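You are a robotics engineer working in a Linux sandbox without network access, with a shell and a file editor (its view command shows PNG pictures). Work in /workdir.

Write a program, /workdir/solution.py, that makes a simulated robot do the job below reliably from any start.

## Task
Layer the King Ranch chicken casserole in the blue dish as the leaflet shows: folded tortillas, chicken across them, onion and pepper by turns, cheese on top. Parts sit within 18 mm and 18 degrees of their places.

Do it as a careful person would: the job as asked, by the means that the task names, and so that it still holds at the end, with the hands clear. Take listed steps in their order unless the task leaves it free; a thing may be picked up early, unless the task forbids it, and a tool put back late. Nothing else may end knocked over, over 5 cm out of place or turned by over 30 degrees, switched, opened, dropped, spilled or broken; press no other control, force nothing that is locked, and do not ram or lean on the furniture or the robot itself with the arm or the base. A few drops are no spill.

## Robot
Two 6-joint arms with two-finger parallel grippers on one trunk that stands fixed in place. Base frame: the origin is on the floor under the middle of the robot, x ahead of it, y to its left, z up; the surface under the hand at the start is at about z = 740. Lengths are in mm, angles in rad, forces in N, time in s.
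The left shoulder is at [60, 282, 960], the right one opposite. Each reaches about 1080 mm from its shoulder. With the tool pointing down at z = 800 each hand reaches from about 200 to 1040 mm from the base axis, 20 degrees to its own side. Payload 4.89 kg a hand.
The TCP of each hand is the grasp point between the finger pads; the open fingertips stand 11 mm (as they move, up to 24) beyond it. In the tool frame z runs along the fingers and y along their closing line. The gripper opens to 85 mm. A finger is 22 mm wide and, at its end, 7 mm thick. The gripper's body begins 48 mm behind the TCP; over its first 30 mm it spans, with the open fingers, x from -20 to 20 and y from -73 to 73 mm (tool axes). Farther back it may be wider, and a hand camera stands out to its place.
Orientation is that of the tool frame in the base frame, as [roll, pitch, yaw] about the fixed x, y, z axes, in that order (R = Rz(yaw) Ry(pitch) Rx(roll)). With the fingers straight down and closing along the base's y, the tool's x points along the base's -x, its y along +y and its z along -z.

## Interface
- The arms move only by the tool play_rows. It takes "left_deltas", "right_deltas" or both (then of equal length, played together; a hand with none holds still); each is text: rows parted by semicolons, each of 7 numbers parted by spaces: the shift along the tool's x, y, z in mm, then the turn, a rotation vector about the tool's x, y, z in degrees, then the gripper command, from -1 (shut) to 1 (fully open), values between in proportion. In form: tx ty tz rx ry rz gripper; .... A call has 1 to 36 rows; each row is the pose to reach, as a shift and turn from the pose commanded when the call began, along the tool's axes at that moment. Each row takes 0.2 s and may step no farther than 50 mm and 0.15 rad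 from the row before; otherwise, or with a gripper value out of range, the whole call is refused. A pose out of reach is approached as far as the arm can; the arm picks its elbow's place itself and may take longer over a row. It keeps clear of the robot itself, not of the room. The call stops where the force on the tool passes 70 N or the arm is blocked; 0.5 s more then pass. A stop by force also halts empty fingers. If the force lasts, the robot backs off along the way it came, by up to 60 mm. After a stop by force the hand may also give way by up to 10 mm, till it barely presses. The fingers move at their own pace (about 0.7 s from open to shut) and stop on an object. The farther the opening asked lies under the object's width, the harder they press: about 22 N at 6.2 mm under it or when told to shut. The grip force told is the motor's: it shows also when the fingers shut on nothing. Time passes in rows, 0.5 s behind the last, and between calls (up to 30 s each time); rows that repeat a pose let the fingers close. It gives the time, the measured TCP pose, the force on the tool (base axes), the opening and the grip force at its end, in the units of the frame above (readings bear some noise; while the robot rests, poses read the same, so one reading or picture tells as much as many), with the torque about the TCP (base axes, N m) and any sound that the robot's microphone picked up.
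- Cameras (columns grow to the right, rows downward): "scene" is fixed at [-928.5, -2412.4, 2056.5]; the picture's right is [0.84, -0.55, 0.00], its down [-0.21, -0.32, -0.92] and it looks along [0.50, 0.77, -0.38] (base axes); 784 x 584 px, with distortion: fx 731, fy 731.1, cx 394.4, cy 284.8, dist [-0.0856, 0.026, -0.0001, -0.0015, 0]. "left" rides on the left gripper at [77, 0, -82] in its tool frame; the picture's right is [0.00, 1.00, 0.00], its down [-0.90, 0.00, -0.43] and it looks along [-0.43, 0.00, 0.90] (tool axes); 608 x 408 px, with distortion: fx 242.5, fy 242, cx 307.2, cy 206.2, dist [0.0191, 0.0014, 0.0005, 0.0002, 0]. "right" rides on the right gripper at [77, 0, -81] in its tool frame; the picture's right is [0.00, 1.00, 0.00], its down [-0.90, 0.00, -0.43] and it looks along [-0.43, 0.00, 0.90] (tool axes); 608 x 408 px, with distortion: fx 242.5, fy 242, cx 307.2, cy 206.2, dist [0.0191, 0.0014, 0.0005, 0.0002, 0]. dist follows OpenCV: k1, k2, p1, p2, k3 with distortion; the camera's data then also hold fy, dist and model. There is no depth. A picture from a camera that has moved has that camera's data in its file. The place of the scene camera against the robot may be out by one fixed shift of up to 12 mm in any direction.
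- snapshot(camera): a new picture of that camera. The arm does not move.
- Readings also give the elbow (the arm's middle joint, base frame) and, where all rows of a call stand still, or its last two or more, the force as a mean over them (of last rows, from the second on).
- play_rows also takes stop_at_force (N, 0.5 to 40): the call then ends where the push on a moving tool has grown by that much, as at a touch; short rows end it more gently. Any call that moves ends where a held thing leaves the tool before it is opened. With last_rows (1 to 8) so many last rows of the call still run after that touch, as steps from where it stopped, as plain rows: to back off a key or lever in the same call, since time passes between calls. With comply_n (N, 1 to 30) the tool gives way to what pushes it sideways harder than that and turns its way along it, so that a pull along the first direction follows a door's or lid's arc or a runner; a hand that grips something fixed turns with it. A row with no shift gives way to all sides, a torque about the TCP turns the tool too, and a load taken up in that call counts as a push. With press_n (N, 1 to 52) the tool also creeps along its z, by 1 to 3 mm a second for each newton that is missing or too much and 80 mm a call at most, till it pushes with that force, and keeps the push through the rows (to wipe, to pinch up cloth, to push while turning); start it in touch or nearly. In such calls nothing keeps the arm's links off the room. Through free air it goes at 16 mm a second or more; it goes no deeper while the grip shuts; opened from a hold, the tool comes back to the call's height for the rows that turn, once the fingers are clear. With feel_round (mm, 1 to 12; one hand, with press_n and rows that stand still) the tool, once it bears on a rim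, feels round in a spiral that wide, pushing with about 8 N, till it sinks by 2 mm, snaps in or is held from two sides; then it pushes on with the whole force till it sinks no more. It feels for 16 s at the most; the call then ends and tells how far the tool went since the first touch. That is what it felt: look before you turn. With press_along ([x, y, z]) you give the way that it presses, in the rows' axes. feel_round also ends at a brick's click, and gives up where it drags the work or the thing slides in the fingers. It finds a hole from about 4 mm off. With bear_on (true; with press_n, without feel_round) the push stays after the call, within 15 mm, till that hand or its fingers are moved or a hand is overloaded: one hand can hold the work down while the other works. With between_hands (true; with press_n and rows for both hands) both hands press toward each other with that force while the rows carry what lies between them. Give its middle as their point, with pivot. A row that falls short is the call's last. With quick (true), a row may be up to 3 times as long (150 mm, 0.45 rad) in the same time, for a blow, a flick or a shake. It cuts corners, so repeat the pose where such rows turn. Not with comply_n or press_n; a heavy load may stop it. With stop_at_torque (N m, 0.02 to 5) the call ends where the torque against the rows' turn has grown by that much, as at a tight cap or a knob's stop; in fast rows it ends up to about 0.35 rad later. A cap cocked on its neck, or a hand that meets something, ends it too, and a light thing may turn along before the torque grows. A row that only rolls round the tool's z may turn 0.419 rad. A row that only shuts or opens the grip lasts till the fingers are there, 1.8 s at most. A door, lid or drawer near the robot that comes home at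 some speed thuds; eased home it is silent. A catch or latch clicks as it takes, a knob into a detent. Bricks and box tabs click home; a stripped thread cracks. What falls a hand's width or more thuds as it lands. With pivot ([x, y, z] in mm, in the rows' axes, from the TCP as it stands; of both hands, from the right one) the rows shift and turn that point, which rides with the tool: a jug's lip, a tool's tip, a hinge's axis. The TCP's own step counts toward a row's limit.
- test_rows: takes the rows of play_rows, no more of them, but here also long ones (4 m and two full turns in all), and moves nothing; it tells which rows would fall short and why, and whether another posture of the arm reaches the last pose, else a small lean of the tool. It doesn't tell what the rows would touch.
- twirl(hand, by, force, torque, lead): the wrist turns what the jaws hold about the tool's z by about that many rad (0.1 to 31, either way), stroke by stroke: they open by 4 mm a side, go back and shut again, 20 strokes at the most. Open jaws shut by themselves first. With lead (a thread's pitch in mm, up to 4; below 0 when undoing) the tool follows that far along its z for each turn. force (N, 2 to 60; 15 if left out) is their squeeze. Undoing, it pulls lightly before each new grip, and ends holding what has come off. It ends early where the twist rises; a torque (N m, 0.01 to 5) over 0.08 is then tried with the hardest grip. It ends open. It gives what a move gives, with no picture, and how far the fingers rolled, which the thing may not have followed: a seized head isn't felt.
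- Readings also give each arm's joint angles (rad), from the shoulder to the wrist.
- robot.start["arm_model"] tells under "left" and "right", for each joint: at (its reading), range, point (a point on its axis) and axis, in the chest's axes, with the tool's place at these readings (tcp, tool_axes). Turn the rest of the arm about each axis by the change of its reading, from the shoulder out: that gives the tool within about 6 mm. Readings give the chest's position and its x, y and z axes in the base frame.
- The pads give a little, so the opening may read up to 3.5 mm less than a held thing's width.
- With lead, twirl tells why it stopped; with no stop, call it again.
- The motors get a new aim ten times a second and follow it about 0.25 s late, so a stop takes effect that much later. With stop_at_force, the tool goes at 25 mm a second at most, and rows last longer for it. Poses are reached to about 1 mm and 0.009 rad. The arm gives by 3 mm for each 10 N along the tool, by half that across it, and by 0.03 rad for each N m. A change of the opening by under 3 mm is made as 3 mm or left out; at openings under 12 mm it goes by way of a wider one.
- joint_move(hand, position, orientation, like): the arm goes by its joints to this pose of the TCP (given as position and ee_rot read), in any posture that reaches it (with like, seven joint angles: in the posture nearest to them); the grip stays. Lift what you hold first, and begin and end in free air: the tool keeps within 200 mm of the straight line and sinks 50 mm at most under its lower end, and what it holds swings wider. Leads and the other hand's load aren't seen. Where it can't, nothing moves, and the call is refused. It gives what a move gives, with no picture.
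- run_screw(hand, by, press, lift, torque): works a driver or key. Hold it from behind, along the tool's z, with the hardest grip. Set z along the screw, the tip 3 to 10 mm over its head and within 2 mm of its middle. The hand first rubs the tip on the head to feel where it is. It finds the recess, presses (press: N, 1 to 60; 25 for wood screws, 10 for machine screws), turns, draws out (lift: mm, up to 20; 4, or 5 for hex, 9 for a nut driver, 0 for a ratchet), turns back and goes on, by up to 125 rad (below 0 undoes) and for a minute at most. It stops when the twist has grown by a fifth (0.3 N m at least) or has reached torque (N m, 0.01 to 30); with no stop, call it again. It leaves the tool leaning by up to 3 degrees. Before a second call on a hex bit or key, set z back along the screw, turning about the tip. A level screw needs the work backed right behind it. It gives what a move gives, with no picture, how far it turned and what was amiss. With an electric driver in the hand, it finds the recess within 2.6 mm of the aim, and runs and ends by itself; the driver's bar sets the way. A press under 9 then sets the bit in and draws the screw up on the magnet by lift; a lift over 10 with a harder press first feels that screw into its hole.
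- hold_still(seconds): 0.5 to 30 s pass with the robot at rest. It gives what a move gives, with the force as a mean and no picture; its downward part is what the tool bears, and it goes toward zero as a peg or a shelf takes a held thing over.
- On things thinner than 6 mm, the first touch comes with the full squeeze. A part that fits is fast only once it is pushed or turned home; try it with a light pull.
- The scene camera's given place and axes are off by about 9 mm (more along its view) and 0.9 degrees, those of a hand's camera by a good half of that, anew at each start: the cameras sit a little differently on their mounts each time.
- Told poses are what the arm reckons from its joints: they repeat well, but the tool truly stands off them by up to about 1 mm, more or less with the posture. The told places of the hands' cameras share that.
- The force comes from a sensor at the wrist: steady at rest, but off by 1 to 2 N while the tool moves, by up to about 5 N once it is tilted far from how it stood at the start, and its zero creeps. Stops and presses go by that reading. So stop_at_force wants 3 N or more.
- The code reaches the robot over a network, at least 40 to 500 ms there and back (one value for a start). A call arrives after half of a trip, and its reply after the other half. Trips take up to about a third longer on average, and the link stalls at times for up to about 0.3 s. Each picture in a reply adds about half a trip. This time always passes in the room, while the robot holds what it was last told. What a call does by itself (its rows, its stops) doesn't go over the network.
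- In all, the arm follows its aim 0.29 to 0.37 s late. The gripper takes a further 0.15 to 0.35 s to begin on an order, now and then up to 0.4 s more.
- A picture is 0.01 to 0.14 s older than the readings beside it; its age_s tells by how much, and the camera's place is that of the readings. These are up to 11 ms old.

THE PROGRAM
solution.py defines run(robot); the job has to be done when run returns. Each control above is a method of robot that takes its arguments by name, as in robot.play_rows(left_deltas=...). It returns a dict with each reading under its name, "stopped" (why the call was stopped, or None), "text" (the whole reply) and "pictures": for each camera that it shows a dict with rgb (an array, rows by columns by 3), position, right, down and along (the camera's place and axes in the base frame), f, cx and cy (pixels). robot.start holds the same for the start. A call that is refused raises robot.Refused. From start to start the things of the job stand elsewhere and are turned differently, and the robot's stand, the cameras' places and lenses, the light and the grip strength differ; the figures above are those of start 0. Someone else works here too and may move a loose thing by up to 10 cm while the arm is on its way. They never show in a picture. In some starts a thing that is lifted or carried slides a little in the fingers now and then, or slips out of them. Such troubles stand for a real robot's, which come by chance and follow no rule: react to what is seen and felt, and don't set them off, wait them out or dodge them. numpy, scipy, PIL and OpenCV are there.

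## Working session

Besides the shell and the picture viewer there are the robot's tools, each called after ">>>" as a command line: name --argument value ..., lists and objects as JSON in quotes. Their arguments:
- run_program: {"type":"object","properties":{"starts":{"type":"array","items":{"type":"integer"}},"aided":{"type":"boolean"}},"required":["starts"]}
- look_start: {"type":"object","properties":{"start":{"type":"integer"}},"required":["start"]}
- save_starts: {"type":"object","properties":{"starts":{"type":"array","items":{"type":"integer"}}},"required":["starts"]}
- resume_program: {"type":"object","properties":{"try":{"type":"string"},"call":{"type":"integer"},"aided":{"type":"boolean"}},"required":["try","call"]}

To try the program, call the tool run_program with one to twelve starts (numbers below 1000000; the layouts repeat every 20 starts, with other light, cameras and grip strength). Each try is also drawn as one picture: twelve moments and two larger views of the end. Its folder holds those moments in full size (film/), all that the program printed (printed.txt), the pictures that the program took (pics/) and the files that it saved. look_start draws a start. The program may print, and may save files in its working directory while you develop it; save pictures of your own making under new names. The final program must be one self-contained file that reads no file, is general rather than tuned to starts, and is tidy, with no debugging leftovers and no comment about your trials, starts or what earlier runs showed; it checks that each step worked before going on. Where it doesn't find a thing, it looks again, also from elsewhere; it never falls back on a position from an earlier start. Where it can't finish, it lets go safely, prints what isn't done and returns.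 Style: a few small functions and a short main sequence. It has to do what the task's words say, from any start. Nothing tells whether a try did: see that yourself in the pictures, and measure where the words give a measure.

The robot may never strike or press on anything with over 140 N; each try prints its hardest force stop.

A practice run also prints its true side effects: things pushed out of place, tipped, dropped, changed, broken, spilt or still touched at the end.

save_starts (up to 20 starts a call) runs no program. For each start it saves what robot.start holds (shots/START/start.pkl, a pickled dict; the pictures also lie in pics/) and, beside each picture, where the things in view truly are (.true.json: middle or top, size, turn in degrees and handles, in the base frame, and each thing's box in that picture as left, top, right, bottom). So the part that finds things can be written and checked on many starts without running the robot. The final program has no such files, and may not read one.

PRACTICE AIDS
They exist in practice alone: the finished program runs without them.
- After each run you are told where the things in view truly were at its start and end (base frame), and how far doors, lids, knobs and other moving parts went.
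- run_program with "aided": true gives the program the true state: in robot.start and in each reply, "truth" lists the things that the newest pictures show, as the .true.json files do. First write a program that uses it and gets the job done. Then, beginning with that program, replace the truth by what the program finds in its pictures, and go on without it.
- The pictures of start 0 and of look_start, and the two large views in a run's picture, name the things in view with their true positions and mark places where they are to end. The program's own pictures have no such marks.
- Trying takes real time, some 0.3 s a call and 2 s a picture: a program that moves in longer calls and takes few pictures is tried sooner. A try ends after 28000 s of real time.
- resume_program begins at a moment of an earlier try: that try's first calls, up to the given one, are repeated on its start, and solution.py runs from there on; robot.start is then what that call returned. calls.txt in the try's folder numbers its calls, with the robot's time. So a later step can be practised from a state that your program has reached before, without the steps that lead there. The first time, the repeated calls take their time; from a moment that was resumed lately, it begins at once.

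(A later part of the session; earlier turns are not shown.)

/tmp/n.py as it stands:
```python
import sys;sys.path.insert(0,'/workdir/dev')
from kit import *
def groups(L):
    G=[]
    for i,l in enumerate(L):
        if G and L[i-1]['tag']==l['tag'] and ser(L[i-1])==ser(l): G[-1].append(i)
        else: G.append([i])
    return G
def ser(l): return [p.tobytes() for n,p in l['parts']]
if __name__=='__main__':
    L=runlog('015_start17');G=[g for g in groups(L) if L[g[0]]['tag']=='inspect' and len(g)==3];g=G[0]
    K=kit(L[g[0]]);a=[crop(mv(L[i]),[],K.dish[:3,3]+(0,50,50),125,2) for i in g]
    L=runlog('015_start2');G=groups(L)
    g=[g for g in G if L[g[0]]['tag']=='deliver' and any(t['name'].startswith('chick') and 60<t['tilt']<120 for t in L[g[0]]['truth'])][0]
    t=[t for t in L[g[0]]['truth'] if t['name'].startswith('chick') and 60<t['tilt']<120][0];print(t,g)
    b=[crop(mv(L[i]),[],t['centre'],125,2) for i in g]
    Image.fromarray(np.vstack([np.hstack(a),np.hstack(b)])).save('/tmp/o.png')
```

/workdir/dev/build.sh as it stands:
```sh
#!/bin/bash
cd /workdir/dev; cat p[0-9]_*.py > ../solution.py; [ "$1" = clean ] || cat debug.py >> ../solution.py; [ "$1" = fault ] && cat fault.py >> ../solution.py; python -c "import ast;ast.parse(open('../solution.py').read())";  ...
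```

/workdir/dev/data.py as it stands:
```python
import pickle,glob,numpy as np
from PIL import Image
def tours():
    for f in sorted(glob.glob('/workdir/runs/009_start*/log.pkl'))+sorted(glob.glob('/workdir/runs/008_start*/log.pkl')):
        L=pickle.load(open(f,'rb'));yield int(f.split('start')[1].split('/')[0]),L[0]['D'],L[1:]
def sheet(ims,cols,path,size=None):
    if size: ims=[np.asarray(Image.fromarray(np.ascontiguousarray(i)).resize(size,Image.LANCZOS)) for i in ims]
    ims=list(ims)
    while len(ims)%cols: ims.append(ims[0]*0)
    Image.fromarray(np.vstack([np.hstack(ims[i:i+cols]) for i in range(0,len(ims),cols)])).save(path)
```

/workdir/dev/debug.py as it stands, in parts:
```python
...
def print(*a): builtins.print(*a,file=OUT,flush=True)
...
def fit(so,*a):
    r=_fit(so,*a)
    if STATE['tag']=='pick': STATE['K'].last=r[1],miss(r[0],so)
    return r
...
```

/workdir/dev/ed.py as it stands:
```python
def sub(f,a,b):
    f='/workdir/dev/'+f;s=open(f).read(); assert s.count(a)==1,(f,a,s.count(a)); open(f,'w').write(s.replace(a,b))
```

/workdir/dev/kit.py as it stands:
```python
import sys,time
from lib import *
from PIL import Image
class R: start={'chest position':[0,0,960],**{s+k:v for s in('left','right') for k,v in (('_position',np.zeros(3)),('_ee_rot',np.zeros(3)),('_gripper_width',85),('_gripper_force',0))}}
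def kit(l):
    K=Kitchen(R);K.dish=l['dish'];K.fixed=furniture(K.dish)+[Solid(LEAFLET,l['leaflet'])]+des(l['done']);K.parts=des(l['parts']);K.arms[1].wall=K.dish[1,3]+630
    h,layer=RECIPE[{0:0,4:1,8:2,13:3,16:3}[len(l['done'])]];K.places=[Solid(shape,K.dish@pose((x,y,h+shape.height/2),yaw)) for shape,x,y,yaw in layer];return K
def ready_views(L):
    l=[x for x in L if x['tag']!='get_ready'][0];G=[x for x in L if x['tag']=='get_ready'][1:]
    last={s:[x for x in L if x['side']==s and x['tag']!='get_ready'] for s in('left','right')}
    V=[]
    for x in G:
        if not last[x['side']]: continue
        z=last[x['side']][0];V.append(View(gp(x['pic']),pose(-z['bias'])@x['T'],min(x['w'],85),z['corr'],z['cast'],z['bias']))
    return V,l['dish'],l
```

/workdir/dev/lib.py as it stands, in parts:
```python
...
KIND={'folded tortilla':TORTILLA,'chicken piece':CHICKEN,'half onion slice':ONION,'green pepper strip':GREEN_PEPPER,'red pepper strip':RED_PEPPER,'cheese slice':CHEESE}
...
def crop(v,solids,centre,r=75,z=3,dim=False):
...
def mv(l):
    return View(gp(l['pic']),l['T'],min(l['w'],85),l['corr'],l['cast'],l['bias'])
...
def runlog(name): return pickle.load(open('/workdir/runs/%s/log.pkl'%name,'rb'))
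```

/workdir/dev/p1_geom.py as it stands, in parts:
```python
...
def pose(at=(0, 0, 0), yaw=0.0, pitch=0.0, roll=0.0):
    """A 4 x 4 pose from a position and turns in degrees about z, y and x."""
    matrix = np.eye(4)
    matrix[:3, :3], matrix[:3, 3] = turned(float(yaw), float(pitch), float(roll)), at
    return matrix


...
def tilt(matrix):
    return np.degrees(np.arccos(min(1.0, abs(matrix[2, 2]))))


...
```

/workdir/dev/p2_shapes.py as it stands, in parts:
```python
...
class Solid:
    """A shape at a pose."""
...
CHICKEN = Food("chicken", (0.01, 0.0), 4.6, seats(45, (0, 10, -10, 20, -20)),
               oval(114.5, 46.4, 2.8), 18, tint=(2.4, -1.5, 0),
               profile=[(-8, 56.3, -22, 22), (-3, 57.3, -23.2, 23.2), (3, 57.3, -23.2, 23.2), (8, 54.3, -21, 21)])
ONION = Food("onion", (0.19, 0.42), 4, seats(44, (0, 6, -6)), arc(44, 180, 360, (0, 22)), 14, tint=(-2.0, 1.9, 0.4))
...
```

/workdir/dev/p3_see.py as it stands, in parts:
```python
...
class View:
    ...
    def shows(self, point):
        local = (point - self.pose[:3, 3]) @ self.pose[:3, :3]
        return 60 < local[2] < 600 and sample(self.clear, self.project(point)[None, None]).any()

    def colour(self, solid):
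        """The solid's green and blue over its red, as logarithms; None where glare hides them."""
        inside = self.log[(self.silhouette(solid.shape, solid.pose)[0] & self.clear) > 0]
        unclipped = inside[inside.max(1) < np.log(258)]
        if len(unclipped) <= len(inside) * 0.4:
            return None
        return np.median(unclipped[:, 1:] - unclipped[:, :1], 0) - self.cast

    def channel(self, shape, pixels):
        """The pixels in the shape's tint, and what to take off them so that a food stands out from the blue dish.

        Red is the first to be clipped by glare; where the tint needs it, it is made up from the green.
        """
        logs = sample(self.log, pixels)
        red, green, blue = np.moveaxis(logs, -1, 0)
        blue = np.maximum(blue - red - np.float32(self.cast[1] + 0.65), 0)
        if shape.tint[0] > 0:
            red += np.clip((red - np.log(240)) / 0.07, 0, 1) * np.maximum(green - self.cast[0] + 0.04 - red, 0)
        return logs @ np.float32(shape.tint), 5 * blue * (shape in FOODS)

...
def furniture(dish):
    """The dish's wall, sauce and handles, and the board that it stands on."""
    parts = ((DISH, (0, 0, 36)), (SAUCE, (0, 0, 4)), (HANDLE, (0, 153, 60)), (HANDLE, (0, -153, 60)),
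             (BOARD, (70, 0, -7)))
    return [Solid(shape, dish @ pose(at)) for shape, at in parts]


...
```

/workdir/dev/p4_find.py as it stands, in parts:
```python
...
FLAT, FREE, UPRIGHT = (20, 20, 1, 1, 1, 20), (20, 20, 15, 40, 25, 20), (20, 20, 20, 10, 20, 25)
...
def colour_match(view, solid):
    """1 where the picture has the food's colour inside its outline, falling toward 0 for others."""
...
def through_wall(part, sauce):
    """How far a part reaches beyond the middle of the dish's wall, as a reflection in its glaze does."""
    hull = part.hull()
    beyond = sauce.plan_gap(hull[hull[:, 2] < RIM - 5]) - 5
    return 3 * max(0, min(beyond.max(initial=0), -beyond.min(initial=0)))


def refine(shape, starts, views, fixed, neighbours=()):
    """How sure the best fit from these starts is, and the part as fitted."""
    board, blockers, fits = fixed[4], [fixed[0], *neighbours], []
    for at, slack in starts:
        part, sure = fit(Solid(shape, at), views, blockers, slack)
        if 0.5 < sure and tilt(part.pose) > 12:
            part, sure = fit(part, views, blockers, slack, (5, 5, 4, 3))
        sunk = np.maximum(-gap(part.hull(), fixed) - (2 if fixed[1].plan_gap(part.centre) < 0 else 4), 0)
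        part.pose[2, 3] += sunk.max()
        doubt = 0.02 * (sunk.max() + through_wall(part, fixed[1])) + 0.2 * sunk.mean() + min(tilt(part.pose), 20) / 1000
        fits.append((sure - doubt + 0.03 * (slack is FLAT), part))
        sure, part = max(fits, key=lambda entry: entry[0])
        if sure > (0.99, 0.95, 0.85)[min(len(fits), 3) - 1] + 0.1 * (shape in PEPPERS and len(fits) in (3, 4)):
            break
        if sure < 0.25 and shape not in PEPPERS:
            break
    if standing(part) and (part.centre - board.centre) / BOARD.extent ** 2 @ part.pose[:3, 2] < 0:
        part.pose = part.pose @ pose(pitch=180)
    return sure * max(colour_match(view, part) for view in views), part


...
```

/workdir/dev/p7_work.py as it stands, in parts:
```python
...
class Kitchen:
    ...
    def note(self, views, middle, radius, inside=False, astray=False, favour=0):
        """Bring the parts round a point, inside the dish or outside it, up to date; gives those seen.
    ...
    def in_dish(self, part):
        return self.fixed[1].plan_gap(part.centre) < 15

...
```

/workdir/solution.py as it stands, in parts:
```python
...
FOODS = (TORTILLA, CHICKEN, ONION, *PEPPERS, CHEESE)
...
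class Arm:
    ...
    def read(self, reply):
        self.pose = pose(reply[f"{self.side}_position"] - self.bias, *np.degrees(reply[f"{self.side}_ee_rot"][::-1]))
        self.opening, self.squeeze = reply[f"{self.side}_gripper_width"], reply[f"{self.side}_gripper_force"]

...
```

```bash
cd /workdir/dev; head -1 ../runs/045_start1{75,76,85}/log.txt | grep -o "parts.*"; python3 /tmp/c7.py '045_start175' '045_start176' '045_start185' '045_start181' | cut -c1-250
cat > /tmp/e7.py <<'EOF'
import sys,os;sys.path.insert(0,'/workdir/dev')
import lib
from kit import *
ims=[]
for name,c in(('045_start175',(492,-264,763)),('045_start176',(455,-362,760))):
    L=runlog(name);V,dish,l=ready_views(L);K=kit(l);K.parts=[];c=np.array(c,float)
    keep={};_c=choose
    def ch(f,e): keep['f']=f;return _c(f,e)
    lib.choose=ch;K.note(V,K.dish[:3,3],700)
    F=sorted([(s,p) for s,p in keep['f'] if np.linalg.norm(p.centre-c)<40],key=lambda e:-e[0]);see=[v for v in V if v.shows(c)]
    print(name,[(p.shape.name,round(s,2),p.centre-c,round(tilt(p.pose))) for s,p in F],len(see))
    p=[p for s,p in F if p.shape is CHICKEN][:1]
    print([(round(fit(p[0],[v],K.fixed[:1],FLAT,(3,))[1],2),v.colour(p[0]),round(float(colour_match(v,p[0])),2)) for v in see])
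    ims.append(np.hstack(([crop(v,p,c,r=60,z=2) for v in see]+[np.zeros((240,240,3),np.uint8)]*6)[:6]))
Image.fromarray(np.vstack(ims)).save('/tmp/m.png')
EOF
python3 /tmp/e7.py
```

```text
parts 16 [4, 3, 4, 1, 1, 3] cpu 60
parts 16 [4, 4, 3, 1, 1, 3] cpu 39
parts 16 [4, 4, 3, 1, 1, 3] cpu 38
045_start175 16/16 cpu 47 free 0.67 tortilla | MISS chicken t0 0.71 (onion 0.76); PHANTOM onion [ -77. -287.   12.] t21 0.76
045_start176 16/16 cpu 30 free 0.71 tortilla | chicken t12 0.79 (onion 0.80)
045_start181 16/16 cpu 43 free 0.66 tortilla | 
045_start185 16/16 cpu 39 free 0.65 tortilla | tortilla t27 0.84 (onion 0.85)
045_start175 [('onion', np.float64(0.76), array([ 9.9, -2.8,  2.7]), 21), ('chicken', np.float64(0.71), array([ 0.5, -0.9,  4.7]), 22), ('chicken', np.float64(0.71), array([ 0.5, -0.9,  4.8]), 22), ('onion', np.float64(0.7), array([0.7, 0.2, 2.7]), 19), ('onion', np.float64(0.7), array([1.4, 0.4, 2.9]), 19), ('tortilla', np.float64(0.61), array([16.2, -0. ,  7.3]), 19), ('tortilla', np.float64(0.59), array([-15.2,  -4.3,   4.2]), 19), ('tortilla', np.float64(0.59), array([-15.1,  -4.3,   4.1]), 19)] 7
[(np.float64(0.86), array([0.1, 0.2]), 0.39), (np.float64(0.87), array([0.1, 0.1]), 0.65), (np.float64(0.86), array([0.1, 0.1]), 0.62), (np.float64(0.85), array([0.1, 0.1]), 0.71), (np.float64(0.8), None, 0.95), (np.float64(0.69), array([0.1, 0.2]), 0.14), (np.float64(0.74), None, 0.95)]
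045_start176 [('onion', np.float64(0.8), array([-1.9, -0.8,  3.7]), 24), ('onion', np.float64(0.79), array([-3.2, -1.2,  3.1]), 24), ('chicken', np.float64(0.79), array([-1. , -0.2, -0.6]), 15), ('chicken', np.float64(0.78), array([-1. , -0.2, -0.6]), 15), ('tortilla', np.float64(0.67), array([-14.7,  -0. ,   2.9]), 20), ('tortilla', np.float64(0.67), array([-14.6,  -0.1,   2.9]), 20)] 3
[(np.float64(0.96), None, 0.95), (np.float64(0.8), None, 0.95), (np.float64(0.94), array([0.1, 0.2]), 0.29)]
```

View /tmp/m.png

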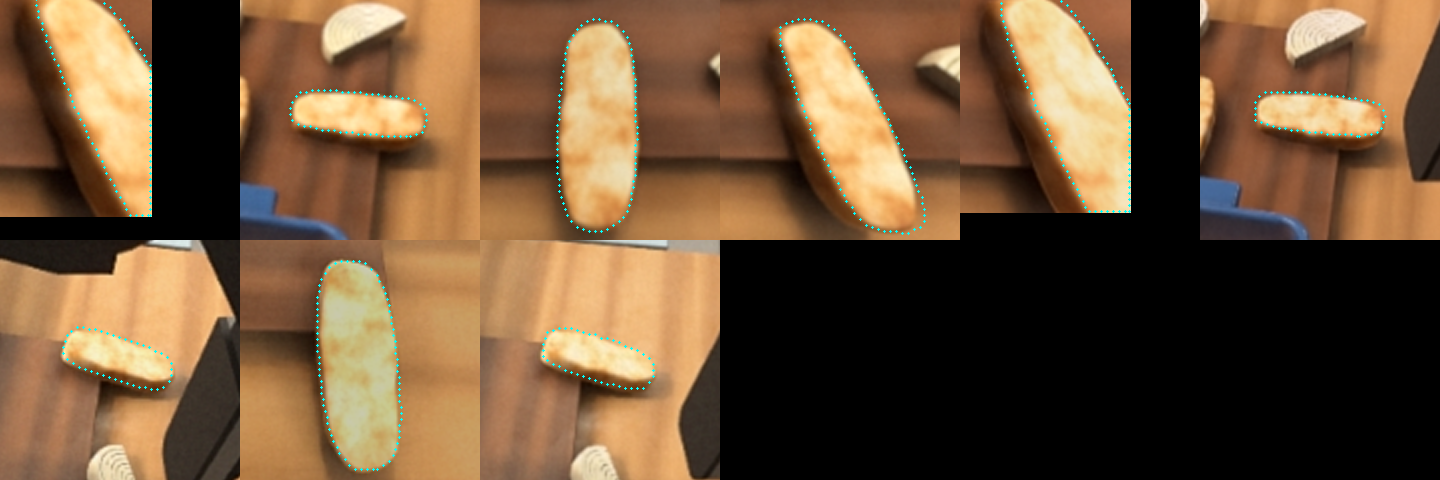

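```bash
cat > /tmp/e8.py <<'EOF'
# examine groups under glare: score of the true part against its best rival
import sys,os;os.environ['OMP_NUM_THREADS']=os.environ['OPENBLAS_NUM_THREADS']='1';sys.path.insert(0,'/workdir/dev');sys.path.insert(0,'/tmp')
import lib
from kit import *
from n import groups
cv2.setNumThreads(1)
from multiprocessing import Pool
_c=lib.choose;keep={}
def ch(f,e): keep['f']=f;return _c(f,e)
lib.choose=ch
def one(name):
    out=[];L=runlog(name)
    for g in groups(L):
        l=L[g[0]]
        if l['tag']!='examine' or len(g)!=3 or not l['truth']: continue
        K=kit(l);V=[mv(L[i]) for i in g];aim=np.mean([v.pose[:3,3]+v.pose[:3,2]*0 for v in V],0)+(58,0,-195)
        c=[p for p in K.parts if p.shape in [q.shape for q in K.places]]
        part=min(c,key=lambda p:np.linalg.norm((p.centre-aim)[:2]))
        T=[t for t in L[g[-1]]['truth'] if KIND.get(t['name']) is part.shape and np.linalg.norm(part.centre-t['centre'])<25]
        if not T: continue
        t=T[0];found=K.note(V,part.centre,190,K.in_dish(part))
        ok=[p for p in found if p.shape is part.shape and np.linalg.norm(p.centre-t['centre'])<8]
        s=max([s for s,p in keep['f'] if p.shape is part.shape and np.linalg.norm(p.centre-t['centre'])<8],default=0)
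        r=max([(s,p.shape.name) for s,p in keep['f'] if p.shape is not part.shape and np.linalg.norm(p.centre-t['centre'])<35],default=(0,''))
        out.append((name,l['n'],part.shape.name,bool(ok),s,r,t['tilt'],ok and tilt(ok[0].pose),ok and ok[0].centre-t['centre']))
    return out
names=sorted(os.path.basename(p) for pat in sys.argv[1:] for p in glob.glob('/workdir/runs/'+pat))
with Pool(2) as P_: R=sum(P_.map(one,names,1),[])
print(len(R))
for r in R:
    if not r[3] or r[4]<0.8 or r[5][0]>r[4]-0.08 or abs(r[7]-min(r[6],180-r[6]))>8: print(*r[:4],'%.2f rival %.2f %s tilt %d'%(r[4],*r[5],r[6]),r[3] and round(r[7]),r[8])
EOF
cd /workdir/dev; time GAIN=1.2 python3 /tmp/e8.py '045*' '044_start173' '044_start179'
```

```text
247
044_start173 113 tortilla True 0.94 rival 0.00  tilt 0 10 [-1.6  0.6  0.5]
044_start173 130 tortilla True 0.97 rival 0.00  tilt 0 10 [-0.7  0.2  0.5]
044_start173 147 tortilla True 0.98 rival 0.00  tilt 0 10 [-0.4  0.9  0.5]
044_start179 439 cheese True 0.78 rival 0.00  tilt 0 1 [ 1.3  0.7 -2.2]
045_start189 107 tortilla True 0.98 rival 0.00  tilt 0 9 [-0.9  1.3  0.1]
real	2m41.157s
user	5m7.347s
sys	0m1.394s
```

```bash
cd /workdir/dev; python3 - <<'EOF'
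from ed import sub
sub('p3_see.py','''        blue = np.maximum(blue - red - np.float32(self.cast[1] + 0.65), 0)
''','''        blueness = np.maximum(blue - red - np.float32(self.cast[1] + 0.65), 0)
''')
sub('p3_see.py','''5 * blue * (shape in FOODS)''','''5 * blueness * (shape in FOODS)''')
sub('p4_find.py','''    return 3 * max(0, min(beyond.max(initial=0), -beyond.min(initial=0)))''','''    return min(beyond.max(initial=0), -beyond.min(initial=0))''')
sub('p4_find.py','''        doubt = 0.02 * (sunk.max() + through_wall(part, fixed[1])) + 0.2 * sunk.mean() + min(tilt(part.pose), 20) / 1000
''','''        doubt = (0.02 * sunk.max() + 0.2 * sunk.mean() + 0.06 * through_wall(part, fixed[1])
                 + 0.001 * min(tilt(part.pose), 20))
''')
EOF
./build.sh clean; awk 'length>120' ../solution.py; python3 -m pyflakes ../solution.py 2>&1 | head; python3 - <<'EOF'
import ast,re
s=open('/workdir/solution.py').read();t=ast.parse(s)
names=[n.name for n in ast.walk(t) if isinstance(n,(ast.FunctionDef,ast.ClassDef))]+[x.id for n in t.body if isinstance(n,ast.Assign) for tt in n.targets for x in ast.walk(tt) if isinstance(x,ast.Name)]
print([n for n in names if len(re.findall(r'\b%s\b'%n,s))<2])
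print(re.findall(r'.*(?:print|open\(|truth|pickle).*',s))
EOF
grep -n "def channel" -A13 ../solution.py; grep -n "def through_wall" -A26 ../solution.py
```

```text
1263 ../solution.py
python3.13: No module named pyflakes
[]
['        print(f"Not finished: {trouble}. Still to be laid: {\', \'.join(left)}.")']
287:    def channel(self, shape, pixels):
288-        """The pixels in the shape's tint, and what to take off them so that a food stands out from the blue dish.
289-
290-        Red is the first to be clipped by glare; where the tint needs it, it is made up from the green.
291-        """
292-        logs = sample(self.log, pixels)
293-        red, green, blue = np.moveaxis(logs, -1, 0)
294-        blueness = np.maximum(blue - red - np.float32(self.cast[1] + 0.65), 0)
295-        if shape.tint[0] > 0:
296-            red += np.clip((red - np.log(240)) / 0.07, 0, 1) * np.maximum(green - self.cast[0] + 0.04 - red, 0)
297-        return logs @ np.float32(shape.tint), 5 * blueness * (shape in FOODS)
298-
299-    def silhouette(self, shape, at):
300-        """The mask that the shape covers, and the pixels of its skin."""
536:def through_wall(part, sauce):
537-    """How far a part reaches beyond the middle of the dish's wall, as a reflection in its glaze does."""
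538-    hull = part.hull()
539-    beyond = sauce.plan_gap(hull[hull[:, 2] < RIM - 5]) - 5
540-    return min(beyond.max(initial=0), -beyond.min(initial=0))
541-
542-
543-def refine(shape, starts, views, fixed, neighbours=()):
544-    """How sure the best fit from these starts is, and the part as fitted."""
545-    board, blockers, fits = fixed[4], [fixed[0], *neighbours], []
546-    for at, slack in starts:
547-        part, sure = fit(Solid(shape, at), views, blockers, slack)
548-        if 0.5 < sure and tilt(part.pose) > 12:
549-            part, sure = fit(part, views, blockers, slack, (5, 5, 4, 3))
550-        sunk = np.maximum(-gap(part.hull(), fixed) - (2 if fixed[1].plan_gap(part.centre) < 0 else 4), 0)
551-        part.pose[2, 3] += sunk.max()
552-        doubt = (0.02 * sunk.max() + 0.2 * sunk.mean() + 0.06 * through_wall(part, fixed[1])
553-                 + 0.001 * min(tilt(part.pose), 20))
554-        fits.append((sure - doubt + 0.03 * (slack is FLAT), part))
555-        sure, part = max(fits, key=lambda entry: entry[0])
556-        if sure > (0.99, 0.95, 0.85)[min(len(fits), 3) - 1] + 0.1 * (shape in PEPPERS and len(fits) in (3, 4)):
557-            break
558-        if sure < 0.25 and shape not in PEPPERS:
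559-            break
560-    if standing(part) and (part.centre - board.centre) / BOARD.extent ** 2 @ part.pose[:3, 2] < 0:
561-        part.pose = part.pose @ pose(pitch=180)
562-    return sure * max(colour_match(view, part) for view in views), part
```

```bash
cd /workdir/dev; python3 -c "
from kit import *
F=furniture(pose((600,0,754)));print(through_wall(Solid(ONION,pose((600,0,900))),F[1]),through_wall(Solid(ONION,pose((600,-138,785),0,0,90)),F[1]))"; mkdir -p old/v46; cp p*.py old/v46/
```

```text
0.0 7.0
```

>>> run_program --starts '[200,201,202,203,204,205,206,207,208,209]'

```text
start 200: the program ran to its end; ended at 1025 s after 406 calls; force stops 0; side effects: none; picture: runs/046_start200/film.png
truly, at the start (base frame, mm): folded tortilla middle [565.0, 295.0, 761.0], turned -90.0 degrees; folded tortilla middle [565.0, 375.0, 761.0], turned -90.0 degrees; folded tortilla middle [735.0, 295.0, 761.0], turned -90.0 degrees; folded tortilla middle [776.0, 383.0, 761.0], turned 89.0 degrees; chicken piece middle [437.0, -189.0, 749.0], turned 81.0 degrees; chicken piece middle [610.0, -186.0, 763.0], turned -90.0 degrees; chicken piece middle [690.0, -186.0, 763.0], turned -90.0 degrees; chicken piece middle [770.0, -186.0, 763.0], turned -90.0 degrees; half onion slice middle [532.0, -233.0, 761.0], turned 170.0 degrees; half onion slice middle [650.0, -298.0, 761.0], turned -90.0 degrees; half onion slice middle [840.0, -224.0, 757.0], turned 10.0 degrees; green pepper strip middle [564.0, 487.0, 758.0], turned -169.0 degrees; red pepper strip middle [793.0, 493.0, 757.0], turned -52.0 degrees; cheese slice middle [805.0, 185.0, 759.0], turned 30.0 degrees; cheese slice middle [763.0, 74.0, 759.0], turned 180.0 degrees;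 cheese slice middle [803.0, -53.0, 759.0], turned 107.0 degrees
truly, at the end (base frame, mm): folded tortilla middle [580.0, 38.0, 769.0], turned -90.0 degrees; folded tortilla middle [580.0, 164.0, 769.0], turned -90.0 degrees; folded tortilla middle [579.0, -23.0, 769.0], turned -90.0 degrees; folded tortilla middle [579.0, 101.0, 769.0], turned -90.0 degrees; chicken piece middle [544.0, 9.0, 785.0], turned -90.0 degrees; chicken piece middle [614.0, 133.0, 785.0], turned -89.0 degrees; chicken piece middle [545.0, 132.0, 785.0], turned -91.0 degrees; chicken piece middle [613.0, 8.0, 785.0], turned -90.0 degrees; half onion slice middle [578.0, -31.0, 801.0], turned -91.0 degrees; half onion slice middle [581.0, 167.0, 801.0], turned -90.0 degrees; half onion slice middle [576.0, 72.0, 801.0], turned -89.0 degrees; green pepper strip middle [580.0, 118.0, 801.0], turned -92.0 degrees; red pepper strip middle [580.0, 19.0, 801.0], turned -90.0 degrees; cheese slice middle [579.0, 70.0, 813.0], turned 90.0 degrees; cheese slice middle [578.0, -16.0, 813.0], turned -90.0 degrees; cheese slice middle [578.0, 157.0, 813.0], turned 90.0 degrees

start 201: the program ran to its end; ended at 973 s after 383 calls; force stops 0; side effects: none; picture: runs/046_start201/film.png
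truly, at the start (base frame, mm): folded tortilla middle [565.0, 345.0, 761.0], turned -90.0 degrees; folded tortilla middle [565.0, 425.0, 761.0], turned -90.0 degrees; folded tortilla middle [735.0, 345.0, 761.0], turned -90.0 degrees; folded tortilla middle [735.0, 425.0, 761.0], turned -90.0 degrees; chicken piece middle [438.0, -43.0, 749.0], turned 90.0 degrees; chicken piece middle [610.0, -136.0, 763.0], turned -90.0 degrees; chicken piece middle [690.0, -136.0, 763.0], turned -90.0 degrees; chicken piece middle [770.0, -136.0, 763.0], turned -90.0 degrees; half onion slice middle [515.0, -284.0, 761.0], turned 34.0 degrees; half onion slice middle [620.0, -303.0, 756.0], turned 89.0 degrees; half onion slice middle [793.0, -279.0, 761.0], turned 88.0 degrees; green pepper strip middle [478.0, 491.0, 761.0], turned 88.0 degrees; red pepper strip middle [727.0, 547.0, 752.0], turned 4.0 degrees; cheese slice middle [768.0, 242.0, 759.0], turned 173.0 degrees; cheese slice middle [756.0, 127.0, 759.0], turned -11.0 degrees; cheese slice middle [757.0, 39.0, 759.0], turned 87.0 degrees
truly, at the end (base frame, mm): folded tortilla middle [579.0, 88.0, 769.0], turned -89.0 degrees; folded tortilla middle [580.0, 213.0, 769.0], turned -91.0 degrees; folded tortilla middle [579.0, 27.0, 769.0], turned -90.0 degrees; folded tortilla middle [580.0, 152.0, 769.0], turned -90.0 degrees; chicken piece middle [545.0, 58.0, 785.0], turned 90.0 degrees; chicken piece middle [614.0, 58.0, 785.0], turned -92.0 degrees; chicken piece middle [545.0, 183.0, 785.0], turned -90.0 degrees; chicken piece middle [614.0, 182.0, 785.0], turned -90.0 degrees; half onion slice middle [578.0, 22.0, 801.0], turned -90.0 degrees; half onion slice middle [579.0, 121.0, 801.0], turned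 -90.0 degrees; half onion slice middle [578.0, 219.0, 801.0], turned -90.0 degrees; green pepper strip middle [578.0, 168.0, 801.0], turned -91.0 degrees; red pepper strip middle [580.0, 72.0, 801.0], turned -90.0 degrees; cheese slice middle [579.0, 118.0, 813.0], turned 91.0 degrees; cheese slice middle [580.0, 32.0, 813.0], turned -90.0 degrees; cheese slice middle [580.0, 208.0, 813.0], turned 90.0 degrees

start 202: the program ran to its end; ended at 1465 s after 542 calls; force stops 0; side effects: none; picture: runs/046_start202/film.png
truly, at the start (base frame, mm): folded tortilla middle [565.0, 245.0, 761.0], turned -90.0 degrees; folded tortilla middle [565.0, 325.0, 761.0], turned -90.0 degrees; folded tortilla middle [735.0, 245.0, 761.0], turned -90.0 degrees; folded tortilla middle [774.0, 399.0, 761.0], turned -177.0 degrees; chicken piece middle [493.0, -265.0, 763.0], turned -10.0 degrees; chicken piece middle [610.0, -236.0, 763.0], turned -90.0 degrees; chicken piece middle [690.0, -236.0, 763.0], turned -90.0 degrees; chicken piece middle [770.0, -236.0, 763.0], turned -90.0 degrees; half onion slice middle [462.0, -397.0, 756.0], turned -137.0 degrees; half onion slice middle [635.0, -375.0, 761.0], turned 69.0 degrees; half onion slice middle [826.0, -385.0, 761.0], turned -72.0 degrees; green pepper strip middle [531.0, 387.0, 761.0], turned 107.0 degrees; red pepper strip middle [650.0, 406.0, 761.0], turned -128.0 degrees; cheese slice middle [787.0, 141.0, 759.0], turned 83.0 degrees; cheese slice middle [806.0, 34.0, 759.0], turned -114.0 degrees; cheese slice middle [745.0, -111.0, 759.0], turned 126.0 degrees
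truly, at the end (base frame, mm): folded tortilla middle [581.0, -12.0, 769.0], turned -90.0 degrees; folded tortilla middle [580.0, 112.0, 769.0], turned -89.0 degrees; folded tortilla middle [581.0, -74.0, 769.0], turned -90.0 degrees; folded tortilla middle [580.0, 53.0, 769.0], turned -90.0 degrees; chicken piece middle [493.0, -265.0, 763.0], turned -10.0 degrees; chicken piece middle [546.0, 82.0, 785.0], turned -90.0 degrees; chicken piece middle [612.0, -42.0, 785.0], turned -92.0 degrees; chicken piece middle [616.0, 83.0, 785.0], turned -89.0 degrees; half onion slice middle [462.0, -397.0, 756.0], turned -137.0 degrees; half onion slice middle [635.0, -375.0, 761.0], turned 69.0 degrees; half onion slice middle [826.0, -385.0, 761.0], turned -72.0 degrees; green pepper strip middle [531.0, 387.0, 761.0], turned 107.0 degrees; red pepper strip middle [650.0, 406.0, 761.0], turned -128.0 degrees; cheese slice middle [787.0, 141.0, 759.0], turned 83.0 degrees; cheese slice middle [806.0, 34.0, 759.0], turned -114.0 degrees; cheese slice middle [745.0, -111.0, 759.0], turned 126.0 degrees
Not finished: no chicken could be brought to its place. Still to be laid: chicken, onion, green pepper, red pepper, cheese.

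start 203: the program crashed; ended at 270 s after 114 calls; force stops 0; side effects: none; picture: runs/046_start203/film.png
truly, at the start (base frame, mm): folded tortilla middle [615.0, 195.0, 761.0], turned -90.0 degrees; folded tortilla middle [615.0, 275.0, 761.0], turned -90.0 degrees; folded tortilla middle [785.0, 195.0, 761.0], turned -90.0 degrees; folded tortilla middle [861.0, 280.0, 761.0], turned 75.0 degrees; chicken piece middle [533.0, -294.0, 763.0], turned 160.0 degrees; chicken piece middle [660.0, -286.0, 763.0], turned -90.0 degrees; chicken piece middle [740.0, -286.0, 763.0], turned -90.0 degrees; chicken piece middle [859.0, -279.0, 763.0], turned -96.0 degrees; half onion slice middle [558.0, -409.0, 761.0], turned -91.0 degrees; half onion slice middle [694.0, -411.0, 761.0], turned 31.0 degrees; half onion slice middle [839.0, -438.0, 761.0], turned -161.0 degrees; green pepper strip middle [615.0, 345.0, 761.0], turned -90.0 degrees; red pepper strip middle [682.0, 396.0, 747.0], turned -96.0 degrees; cheese slice middle [844.0, 87.0, 759.0], turned -40.0 degrees; cheese slice middle [867.0, -48.0, 759.0], turned -87.0 degrees; cheese slice middle [827.0, -159.0, 759.0], turned 151.0 degrees
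truly, at the end (base frame, mm): folded tortilla middle [615.0, 195.0, 761.0], turned -90.0 degrees; folded tortilla middle [630.0, -123.0, 769.0], turned -90.0 degrees; folded tortilla middle [631.0, 4.0, 769.0], turned -90.0 degrees; folded tortilla middle [629.0, 64.0, 769.0], turned -90.0 degrees; chicken piece middle [533.0, -294.0, 763.0], turned 160.0 degrees; chicken piece middle [660.0, -286.0, 763.0], turned -90.0 degrees; chicken piece middle [740.0, -286.0, 763.0], turned -90.0 degrees; chicken piece middle [859.0, -279.0, 763.0], turned -96.0 degrees; half onion slice middle [558.0, -409.0, 761.0], turned -91.0 degrees; half onion slice middle [694.0, -411.0, 761.0], turned 31.0 degrees; half onion slice middle [839.0, -438.0, 761.0], turned -161.0 degrees; green pepper strip middle [615.0, 345.0, 761.0], turned -90.0 degrees; cheese slice middle [844.0, 87.0, 759.0], turned -40.0 degrees; cheese slice middle [867.0, -48.0, 759.0], turned -87.0 degrees; cheese slice middle [827.0, -159.0, 759.0], turned 151.0 degrees; short stadium wall middle [620.0, -695.0, 777.0], turned 0.0 degrees
Traceback (most recent call last):
  File "solution.py", line 1258, in run
    kitchen.lay(*layers[0])
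    ~~~~~~~~~~~^^^^^^^^^^^^
  File "solution.py", line 1243, in lay
    self.bring(place, spare)
    ~~~~~~~~~~^^^^^^^^^^^^^^
  File "solution.py", line 1215, in bring
    part = self.examine(arm, part)
  File "solution.py", line 1108, in examine
    self.look_round(arm, part.centre)
    ~~~~~~~~~~~~~~~^^^^^^^^^^^^^^^^^^
  File "solution.py", line 1087, in look_round
    self.note(arm.look(spot + (0, 0, 50), CLOSE[:2] + HIGH), spot, 260, astray=True)
    ~~~~~~~~~^^^^^^^^^^^^^^^^^^^^^^^^^^^^^^^^^^^^^^^^^^^^^^^^^^^^^^^^^^^^^^^^^^^^^^^
  File "solution.py", line 1041, in note
    found = [part for part in find(views, boxes, likely, hints, self.fixed, dict.fromkeys(at_hand, favour))
                              ~~~~^^^^^^^^^^^^^^^^^^^^^^^^^^^^^^^^^^^^^^^^^^^^^^^^^^^^^^^^^^^^^^^^^^^^^^^^^
  File "solution.py", line 619, in find
    for view, box in product(views, boxes) for score, guess in scan(view, *box)]
                                                               ~~~~^^^^^^^^^^^^
  File "solution.py", line 438, in scan
    valid = (sample(clear, pixels) > 0) & (np.linalg.norm(grid - view.pose[:3, 3], axis=-1) < 650)
             ~~~~~~^^^^^^^^^^^^^^^
  File "solution.py", line 312, in sample
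    return cv2.remap(image, pixels[..., 0], pixels[..., 1], cv2.INTER_LINEAR, borderMode=cv2.BORDER_REPLICATE)
           ~~~~~~~~~^^^^^^^^^^^^^^^^^^^^^^^^^^^^^^^^^^^^^^^^^^^^^^^^^^^^^^^^^^^^^^^^^^^^^^^^^^^^^^^^^^^^^^^^^^
cv2.error: OpenCV(4.12.0) /io/opencv/modules/imgproc/src/imgwarp.cpp:1703: error: (-215:Assertion failed) !_map1.empty() in function 'remap'

start 204: the program ran to its end; ended at 790 s after 343 calls; force stops 0; side effects: none; picture: runs/046_start204/film.png
truly, at the start (base frame, mm): folded tortilla middle [675.0, 310.0, 761.0], turned 92.0 degrees; folded tortilla middle [665.0, 375.0, 761.0], turned -90.0 degrees; folded tortilla middle [835.0, 295.0, 761.0], turned -90.0 degrees; folded tortilla middle [835.0, 375.0, 761.0], turned -90.0 degrees; chicken piece middle [585.0, -153.0, 763.0], turned 158.0 degrees; chicken piece middle [710.0, -186.0, 763.0], turned -90.0 degrees; chicken piece middle [790.0, -186.0, 763.0], turned -90.0 degrees; chicken piece middle [883.0, -176.0, 763.0], turned -109.0 degrees; half onion slice middle [560.0, -342.0, 759.0], turned -68.0 degrees; half onion slice middle [806.0, -334.0, 761.0], turned 162.0 degrees; half onion slice middle [926.0, -292.0, 761.0], turned -71.0 degrees; green pepper strip middle [649.0, 474.0, 761.0], turned -58.0 degrees; cheese slice middle [865.0, 205.0, 759.0], turned -127.0 degrees; cheese slice middle [837.0, 63.0, 759.0], turned -126.0 degrees; cheese slice middle [845.0, -55.0, 759.0], turned -10.0 degrees; blue casserole dish middle [680.0, 70.0, 790.0], turned -90.0 degrees
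truly, at the end (base frame, mm): folded tortilla middle [678.0, 103.0, 769.0], turned -90.0 degrees; folded tortilla middle [681.0, 38.0, 769.0], turned -91.0 degrees; folded tortilla middle [681.0, 165.0, 769.0], turned -90.0 degrees; folded tortilla middle [680.0, -21.0, 769.0], turned -90.0 degrees; chicken piece middle [714.0, 131.0, 785.0], turned 90.0 degrees; chicken piece middle [645.0, 7.0, 785.0], turned -90.0 degrees; chicken piece middle [714.0, 9.0, 785.0], turned -90.0 degrees; chicken piece middle [646.0, 131.0, 785.0], turned -90.0 degrees; half onion slice middle [680.0, 69.0, 801.0], turned -90.0 degrees; half onion slice middle [680.0, 167.0, 801.0], turned -90.0 degrees; half onion slice middle [680.0, -28.0, 801.0], turned -90.0 degrees; green pepper strip middle [680.0, 118.0, 801.0], turned -90.0 degrees; red pepper strip middle [680.0, 23.0, 801.0], turned -86.0 degrees; cheese slice middle [679.0, -18.0, 813.0], turned -90.0 degrees; cheese slice middle [680.0, 70.0, 813.0], turned -90.0 degrees; cheese slice middle [681.0, 157.0, 813.0], turned -90.0 degrees

start 205: the program ran to its end; ended at 1049 s after 394 calls; force stops 0; side effects: none; picture: runs/046_start205/film.png
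truly, at the start (base frame, mm): folded tortilla middle [565.0, 245.0, 761.0], turned -90.0 degrees; folded tortilla middle [565.0, 325.0, 761.0], turned -90.0 degrees; folded tortilla middle [735.0, 245.0, 761.0], turned -90.0 degrees; folded tortilla middle [840.0, 366.0, 757.0], turned -179.0 degrees; chicken piece middle [530.0, -236.0, 763.0], turned -90.0 degrees; chicken piece middle [607.0, -261.0, 763.0], turned -94.0 degrees; chicken piece middle [690.0, -236.0, 763.0], turned -90.0 degrees; chicken piece middle [770.0, -236.0, 763.0], turned -90.0 degrees; half onion slice middle [450.0, -204.0, 754.0], turned 5.0 degrees; half onion slice middle [654.0, -408.0, 756.0], turned -144.0 degrees; half onion slice middle [791.0, -359.0, 761.0], turned 141.0 degrees; green pepper strip middle [509.0, 414.0, 761.0], turned 169.0 degrees; red pepper strip middle [753.0, 340.0, 761.0], turned -40.0 degrees; cheese slice middle [781.0, 150.0, 759.0], turned -4.0 degrees; cheese slice middle [714.0, 33.0, 759.0], turned 96.0 degrees; cheese slice middle [790.0, -47.0, 759.0], turned -73.0 degrees
truly, at the end (base frame, mm): folded tortilla middle [579.0, 54.0, 769.0], turned -88.0 degrees; folded tortilla middle [580.0, 115.0, 769.0], turned -91.0 degrees; folded tortilla middle [580.0, -72.0, 769.0], turned -90.0 degrees; folded tortilla middle [580.0, -10.0, 769.0], turned -90.0 degrees; chicken piece middle [614.0, 83.0, 785.0], turned -90.0 degrees; chicken piece middle [615.0, -42.0, 785.0], turned -89.0 degrees; chicken piece middle [546.0, 82.0, 785.0], turned -89.0 degrees; chicken piece middle [545.0, -42.0, 785.0], turned -90.0 degrees; half onion slice middle [579.0, 21.0, 801.0], turned -90.0 degrees; half onion slice middle [579.0, -78.0, 801.0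], turned -91.0 degrees; half onion slice middle [580.0, 118.0, 801.0], turned -91.0 degrees; green pepper strip middle [580.0, 69.0, 801.0], turned -89.0 degrees; red pepper strip middle [579.0, -26.0, 801.0], turned -90.0 degrees; cheese slice middle [579.0, -65.0, 813.0], turned 90.0 degrees; cheese slice middle [580.0, 21.0, 813.0], turned 90.0 degrees; cheese slice middle [580.0, 108.0, 813.0], turned -90.0 degrees

start 206: the program ran to its end; ended at 781 s after 343 calls; force stops 0; side effects: none; picture: runs/046_start206/film.png
truly, at the start (base frame, mm): folded tortilla middle [565.0, 195.0, 761.0], turned -90.0 degrees; folded tortilla middle [485.0, 273.0, 761.0], turned 83.0 degrees; folded tortilla middle [735.0, 195.0, 761.0], turned -90.0 degrees; folded tortilla middle [735.0, 275.0, 761.0], turned -90.0 degrees; chicken piece middle [506.0, -301.0, 763.0], turned 28.0 degrees; chicken piece middle [610.0, -286.0, 763.0], turned -90.0 degrees; chicken piece middle [690.0, -286.0, 763.0], turned -90.0 degrees; chicken piece middle [788.0, -324.0, 763.0], turned 152.0 degrees; half onion slice middle [466.0, -451.0, 758.0], turned 17.0 degrees; half onion slice middle [650.0, -398.0, 761.0], turned -90.0 degrees; half onion slice middle [832.0, -449.0, 758.0], turned -8.0 degrees; green pepper strip middle [482.0, 368.0, 761.0], turned 110.0 degrees; red pepper strip middle [700.0, 368.0, 761.0], turned 101.0 degrees; cheese slice middle [763.0, 98.0, 759.0], turned 139.0 degrees; cheese slice middle [819.0, -31.0, 759.0], turned -96.0 degrees; cheese slice middle [788.0, -124.0, 759.0], turned 8.0 degrees
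truly, at the end (base frame, mm): folded tortilla middle [580.0, -62.0, 769.0], turned -90.0 degrees; folded tortilla middle [581.0, 64.0, 769.0], turned -91.0 degrees; folded tortilla middle [580.0, -123.0, 769.0], turned -89.0 degrees; folded tortilla middle [580.0, 3.0, 769.0], turned -90.0 degrees; chicken piece middle [612.0, 33.0, 785.0], turned 89.0 degrees; chicken piece middle [546.0, 32.0, 785.0], turned -90.0 degrees; chicken piece middle [611.0, -92.0, 785.0], turned -91.0 degrees; chicken piece middle [544.0, -93.0, 785.0], turned 89.0 degrees; half onion slice middle [578.0, -33.0, 801.0], turned -89.0 degrees; half onion slice middle [580.0, -129.0, 801.0], turned -91.0 degrees; half onion slice middle [579.0, 66.0, 801.0], turned -90.0 degrees; green pepper strip middle [582.0, 17.0, 801.0], turned -89.0 degrees; red pepper strip middle [581.0, -78.0, 801.0], turned -90.0 degrees; cheese slice middle [579.0, -31.0, 813.0], turned 90.0 degrees; cheese slice middle [578.0, -118.0, 813.0], turned -90.0 degrees; cheese slice middle [579.0, 60.0, 813.0], turned 90.0 degrees

start 207: the program ran to its end; ended at 783 s after 342 calls; force stops 0; side effects: none; picture: runs/046_start207/film.png
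truly, at the start (base frame, mm): folded tortilla middle [494.0, 192.0, 757.0], turned 104.0 degrees; folded tortilla middle [615.0, 275.0, 761.0], turned -90.0 degrees; folded tortilla middle [785.0, 195.0, 761.0], turned -90.0 degrees; folded tortilla middle [785.0, 275.0, 761.0], turned -90.0 degrees; chicken piece middle [580.0, -286.0, 763.0], turned -90.0 degrees; chicken piece middle [660.0, -286.0, 763.0], turned -90.0 degrees; chicken piece middle [729.0, -270.0, 763.0], turned 91.0 degrees; chicken piece middle [854.0, -303.0, 763.0], turned 149.0 degrees; half onion slice middle [589.0, -455.0, 755.0], turned -67.0 degrees; half onion slice middle [700.0, -398.0, 761.0], turned -90.0 degrees; half onion slice middle [834.0, -395.0, 761.0], turned 83.0 degrees; green pepper strip middle [561.0, 342.0, 761.0], turned -67.0 degrees; red pepper strip middle [689.0, 356.0, 761.0], turned 125.0 degrees; cheese slice middle [813.0, 71.0, 759.0], turned -122.0 degrees; cheese slice middle [785.0, -24.0, 759.0], turned -159.0 degrees; cheese slice middle [836.0, -184.0, 759.0], turned 131.0 degrees
truly, at the end (base frame, mm): folded tortilla middle [628.0, -61.0, 769.0], turned -90.0 degrees; folded tortilla middle [631.0, -124.0, 769.0], turned -90.0 degrees; folded tortilla middle [631.0, 63.0, 769.0], turned -90.0 degrees; folded tortilla middle [630.0, 2.0, 769.0], turned -90.0 degrees; chicken piece middle [664.0, 32.0, 785.0], turned -91.0 degrees; chicken piece middle [664.0, -94.0, 785.0], turned -90.0 degrees; chicken piece middle [596.0, -91.0, 785.0], turned 90.0 degrees; chicken piece middle [595.0, 31.0, 785.0], turned 90.0 degrees; half onion slice middle [631.0, -32.0, 801.0], turned -90.0 degrees; half onion slice middle [631.0, -127.0, 801.0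], turned -90.0 degrees; half onion slice middle [628.0, 67.0, 801.0], turned -90.0 degrees; green pepper strip middle [631.0, 18.0, 801.0], turned -90.0 degrees; red pepper strip middle [629.0, -79.0, 801.0], turned -90.0 degrees; cheese slice middle [629.0, -117.0, 813.0], turned -90.0 degrees; cheese slice middle [630.0, 60.0, 813.0], turned -90.0 degrees; cheese slice middle [629.0, -31.0, 813.0], turned 90.0 degrees

start 208: the program ran to its end; ended at 883 s after 361 calls; force stops 0; side effects: none; picture: runs/046_start208/film.png
truly, at the start (base frame, mm): folded tortilla middle [500.0, 299.0, 761.0], turned 84.0 degrees; folded tortilla middle [565.0, 375.0, 761.0], turned -90.0 degrees; folded tortilla middle [735.0, 295.0, 761.0], turned -90.0 degrees; folded tortilla middle [735.0, 375.0, 761.0], turned -90.0 degrees; chicken piece middle [502.0, -203.0, 763.0], turned 158.0 degrees; chicken piece middle [610.0, -186.0, 763.0], turned -90.0 degrees; chicken piece middle [690.0, -186.0, 763.0], turned -90.0 degrees; chicken piece middle [806.0, -221.0, 763.0], turned 25.0 degrees; half onion slice middle [505.0, -334.0, 761.0], turned -72.0 degrees; half onion slice middle [649.0, -324.0, 761.0], turned 174.0 degrees; half onion slice middle [840.0, -340.0, 756.0], turned 173.0 degrees; green pepper strip middle [496.0, 489.0, 758.0], turned -139.0 degrees; red pepper strip middle [764.0, 467.0, 761.0], turned -96.0 degrees; cheese slice middle [785.0, 178.0, 759.0], turned -90.0 degrees; cheese slice middle [785.0, 70.0, 759.0], turned -90.0 degrees; cheese slice middle [717.0, -23.0, 759.0], turned -99.0 degrees
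truly, at the end (base frame, mm): folded tortilla middle [576.0, -24.0, 769.0], turned -90.0 degrees; folded tortilla middle [581.0, 163.0, 769.0], turned -90.0 degrees; folded tortilla middle [580.0, 102.0, 769.0], turned -91.0 degrees; folded tortilla middle [579.0, 38.0, 769.0], turned -91.0 degrees; chicken piece middle [546.0, 8.0, 785.0], turned 90.0 degrees; chicken piece middle [547.0, 132.0, 785.0], turned -91.0 degrees; chicken piece middle [616.0, 8.0, 785.0], turned -90.0 degrees; chicken piece middle [615.0, 132.0, 785.0], turned 90.0 degrees; half onion slice middle [580.0, 167.0, 801.0], turned -89.0 degrees; half onion slice middle [581.0, -28.0, 801.0], turned -90.0 degrees; half onion slice middle [581.0, 71.0, 801.0], turned -89.0 degrees; green pepper strip middle [580.0, 119.0, 801.0], turned -89.0 degrees; red pepper strip middle [579.0, 23.0, 801.0], turned -89.0 degrees; cheese slice middle [578.0, -18.0, 813.0], turned -90.0 degrees; cheese slice middle [581.0, 158.0, 813.0], turned -90.0 degrees; cheese slice middle [580.0, 70.0, 813.0], turned -90.0 degrees

start 209: the program ran to its end; ended at 1088 s after 437 calls; force stops 0; side effects: none; picture: runs/046_start209/film.png
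truly, at the start (base frame, mm): folded tortilla middle [615.0, 195.0, 761.0], turned -90.0 degrees; folded tortilla middle [615.0, 275.0, 761.0], turned -90.0 degrees; folded tortilla middle [818.0, 186.0, 761.0], turned -92.0 degrees; folded tortilla middle [897.0, 321.0, 755.0], turned 0.0 degrees; chicken piece middle [563.0, -257.0, 763.0], turned 160.0 degrees; chicken piece middle [660.0, -286.0, 763.0], turned -90.0 degrees; chicken piece middle [740.0, -286.0, 763.0], turned -90.0 degrees; chicken piece middle [858.0, -279.0, 763.0], turned 111.0 degrees; half onion slice middle [595.0, -447.0, 759.0], turned 29.0 degrees; half onion slice middle [700.0, -426.0, 761.0], turned -21.0 degrees; half onion slice middle [892.0, -431.0, 756.0], turned -18.0 degrees; green pepper strip middle [551.0, 404.0, 752.0], turned -159.0 degrees; red pepper strip middle [778.0, 392.0, 758.0], turned -167.0 degrees; cheese slice middle [771.0, -32.0, 759.0], turned -85.0 degrees; cheese slice middle [769.0, -153.0, 759.0], turned -87.0 degrees; cheese slice middle [835.0, -138.0, 759.0], turned -90.0 degrees
truly, at the end (base frame, mm): folded tortilla middle [631.0, -62.0, 769.0], turned -90.0 degrees; folded tortilla middle [630.0, -125.0, 769.0], turned -90.0 degrees; folded tortilla middle [630.0, 62.0, 769.0], turned -90.0 degrees; folded tortilla middle [630.0, 3.0, 769.0], turned -90.0 degrees; chicken piece middle [597.0, -91.0, 785.0], turned 90.0 degrees; chicken piece middle [665.0, -92.0, 785.0], turned -89.0 degrees; chicken piece middle [597.0, 32.0, 785.0], turned -90.0 degrees; chicken piece middle [665.0, 33.0, 785.0], turned 90.0 degrees; half onion slice middle [631.0, 69.0, 801.0], turned -90.0 degrees; half onion slice middle [629.0, -126.0, 801.0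], turned -90.0 degrees; half onion slice middle [630.0, -29.0, 801.0], turned -90.0 degrees; green pepper strip middle [628.0, 17.0, 801.0], turned -90.0 degrees; red pepper strip middle [630.0, -78.0, 801.0], turned -92.0 degrees; cheese slice middle [631.0, 59.0, 813.0], turned -90.0 degrees; cheese slice middle [630.0, -118.0, 813.0], turned -90.0 degrees; cheese slice middle [630.0, -29.0, 813.0], turned -90.0 degrees
```

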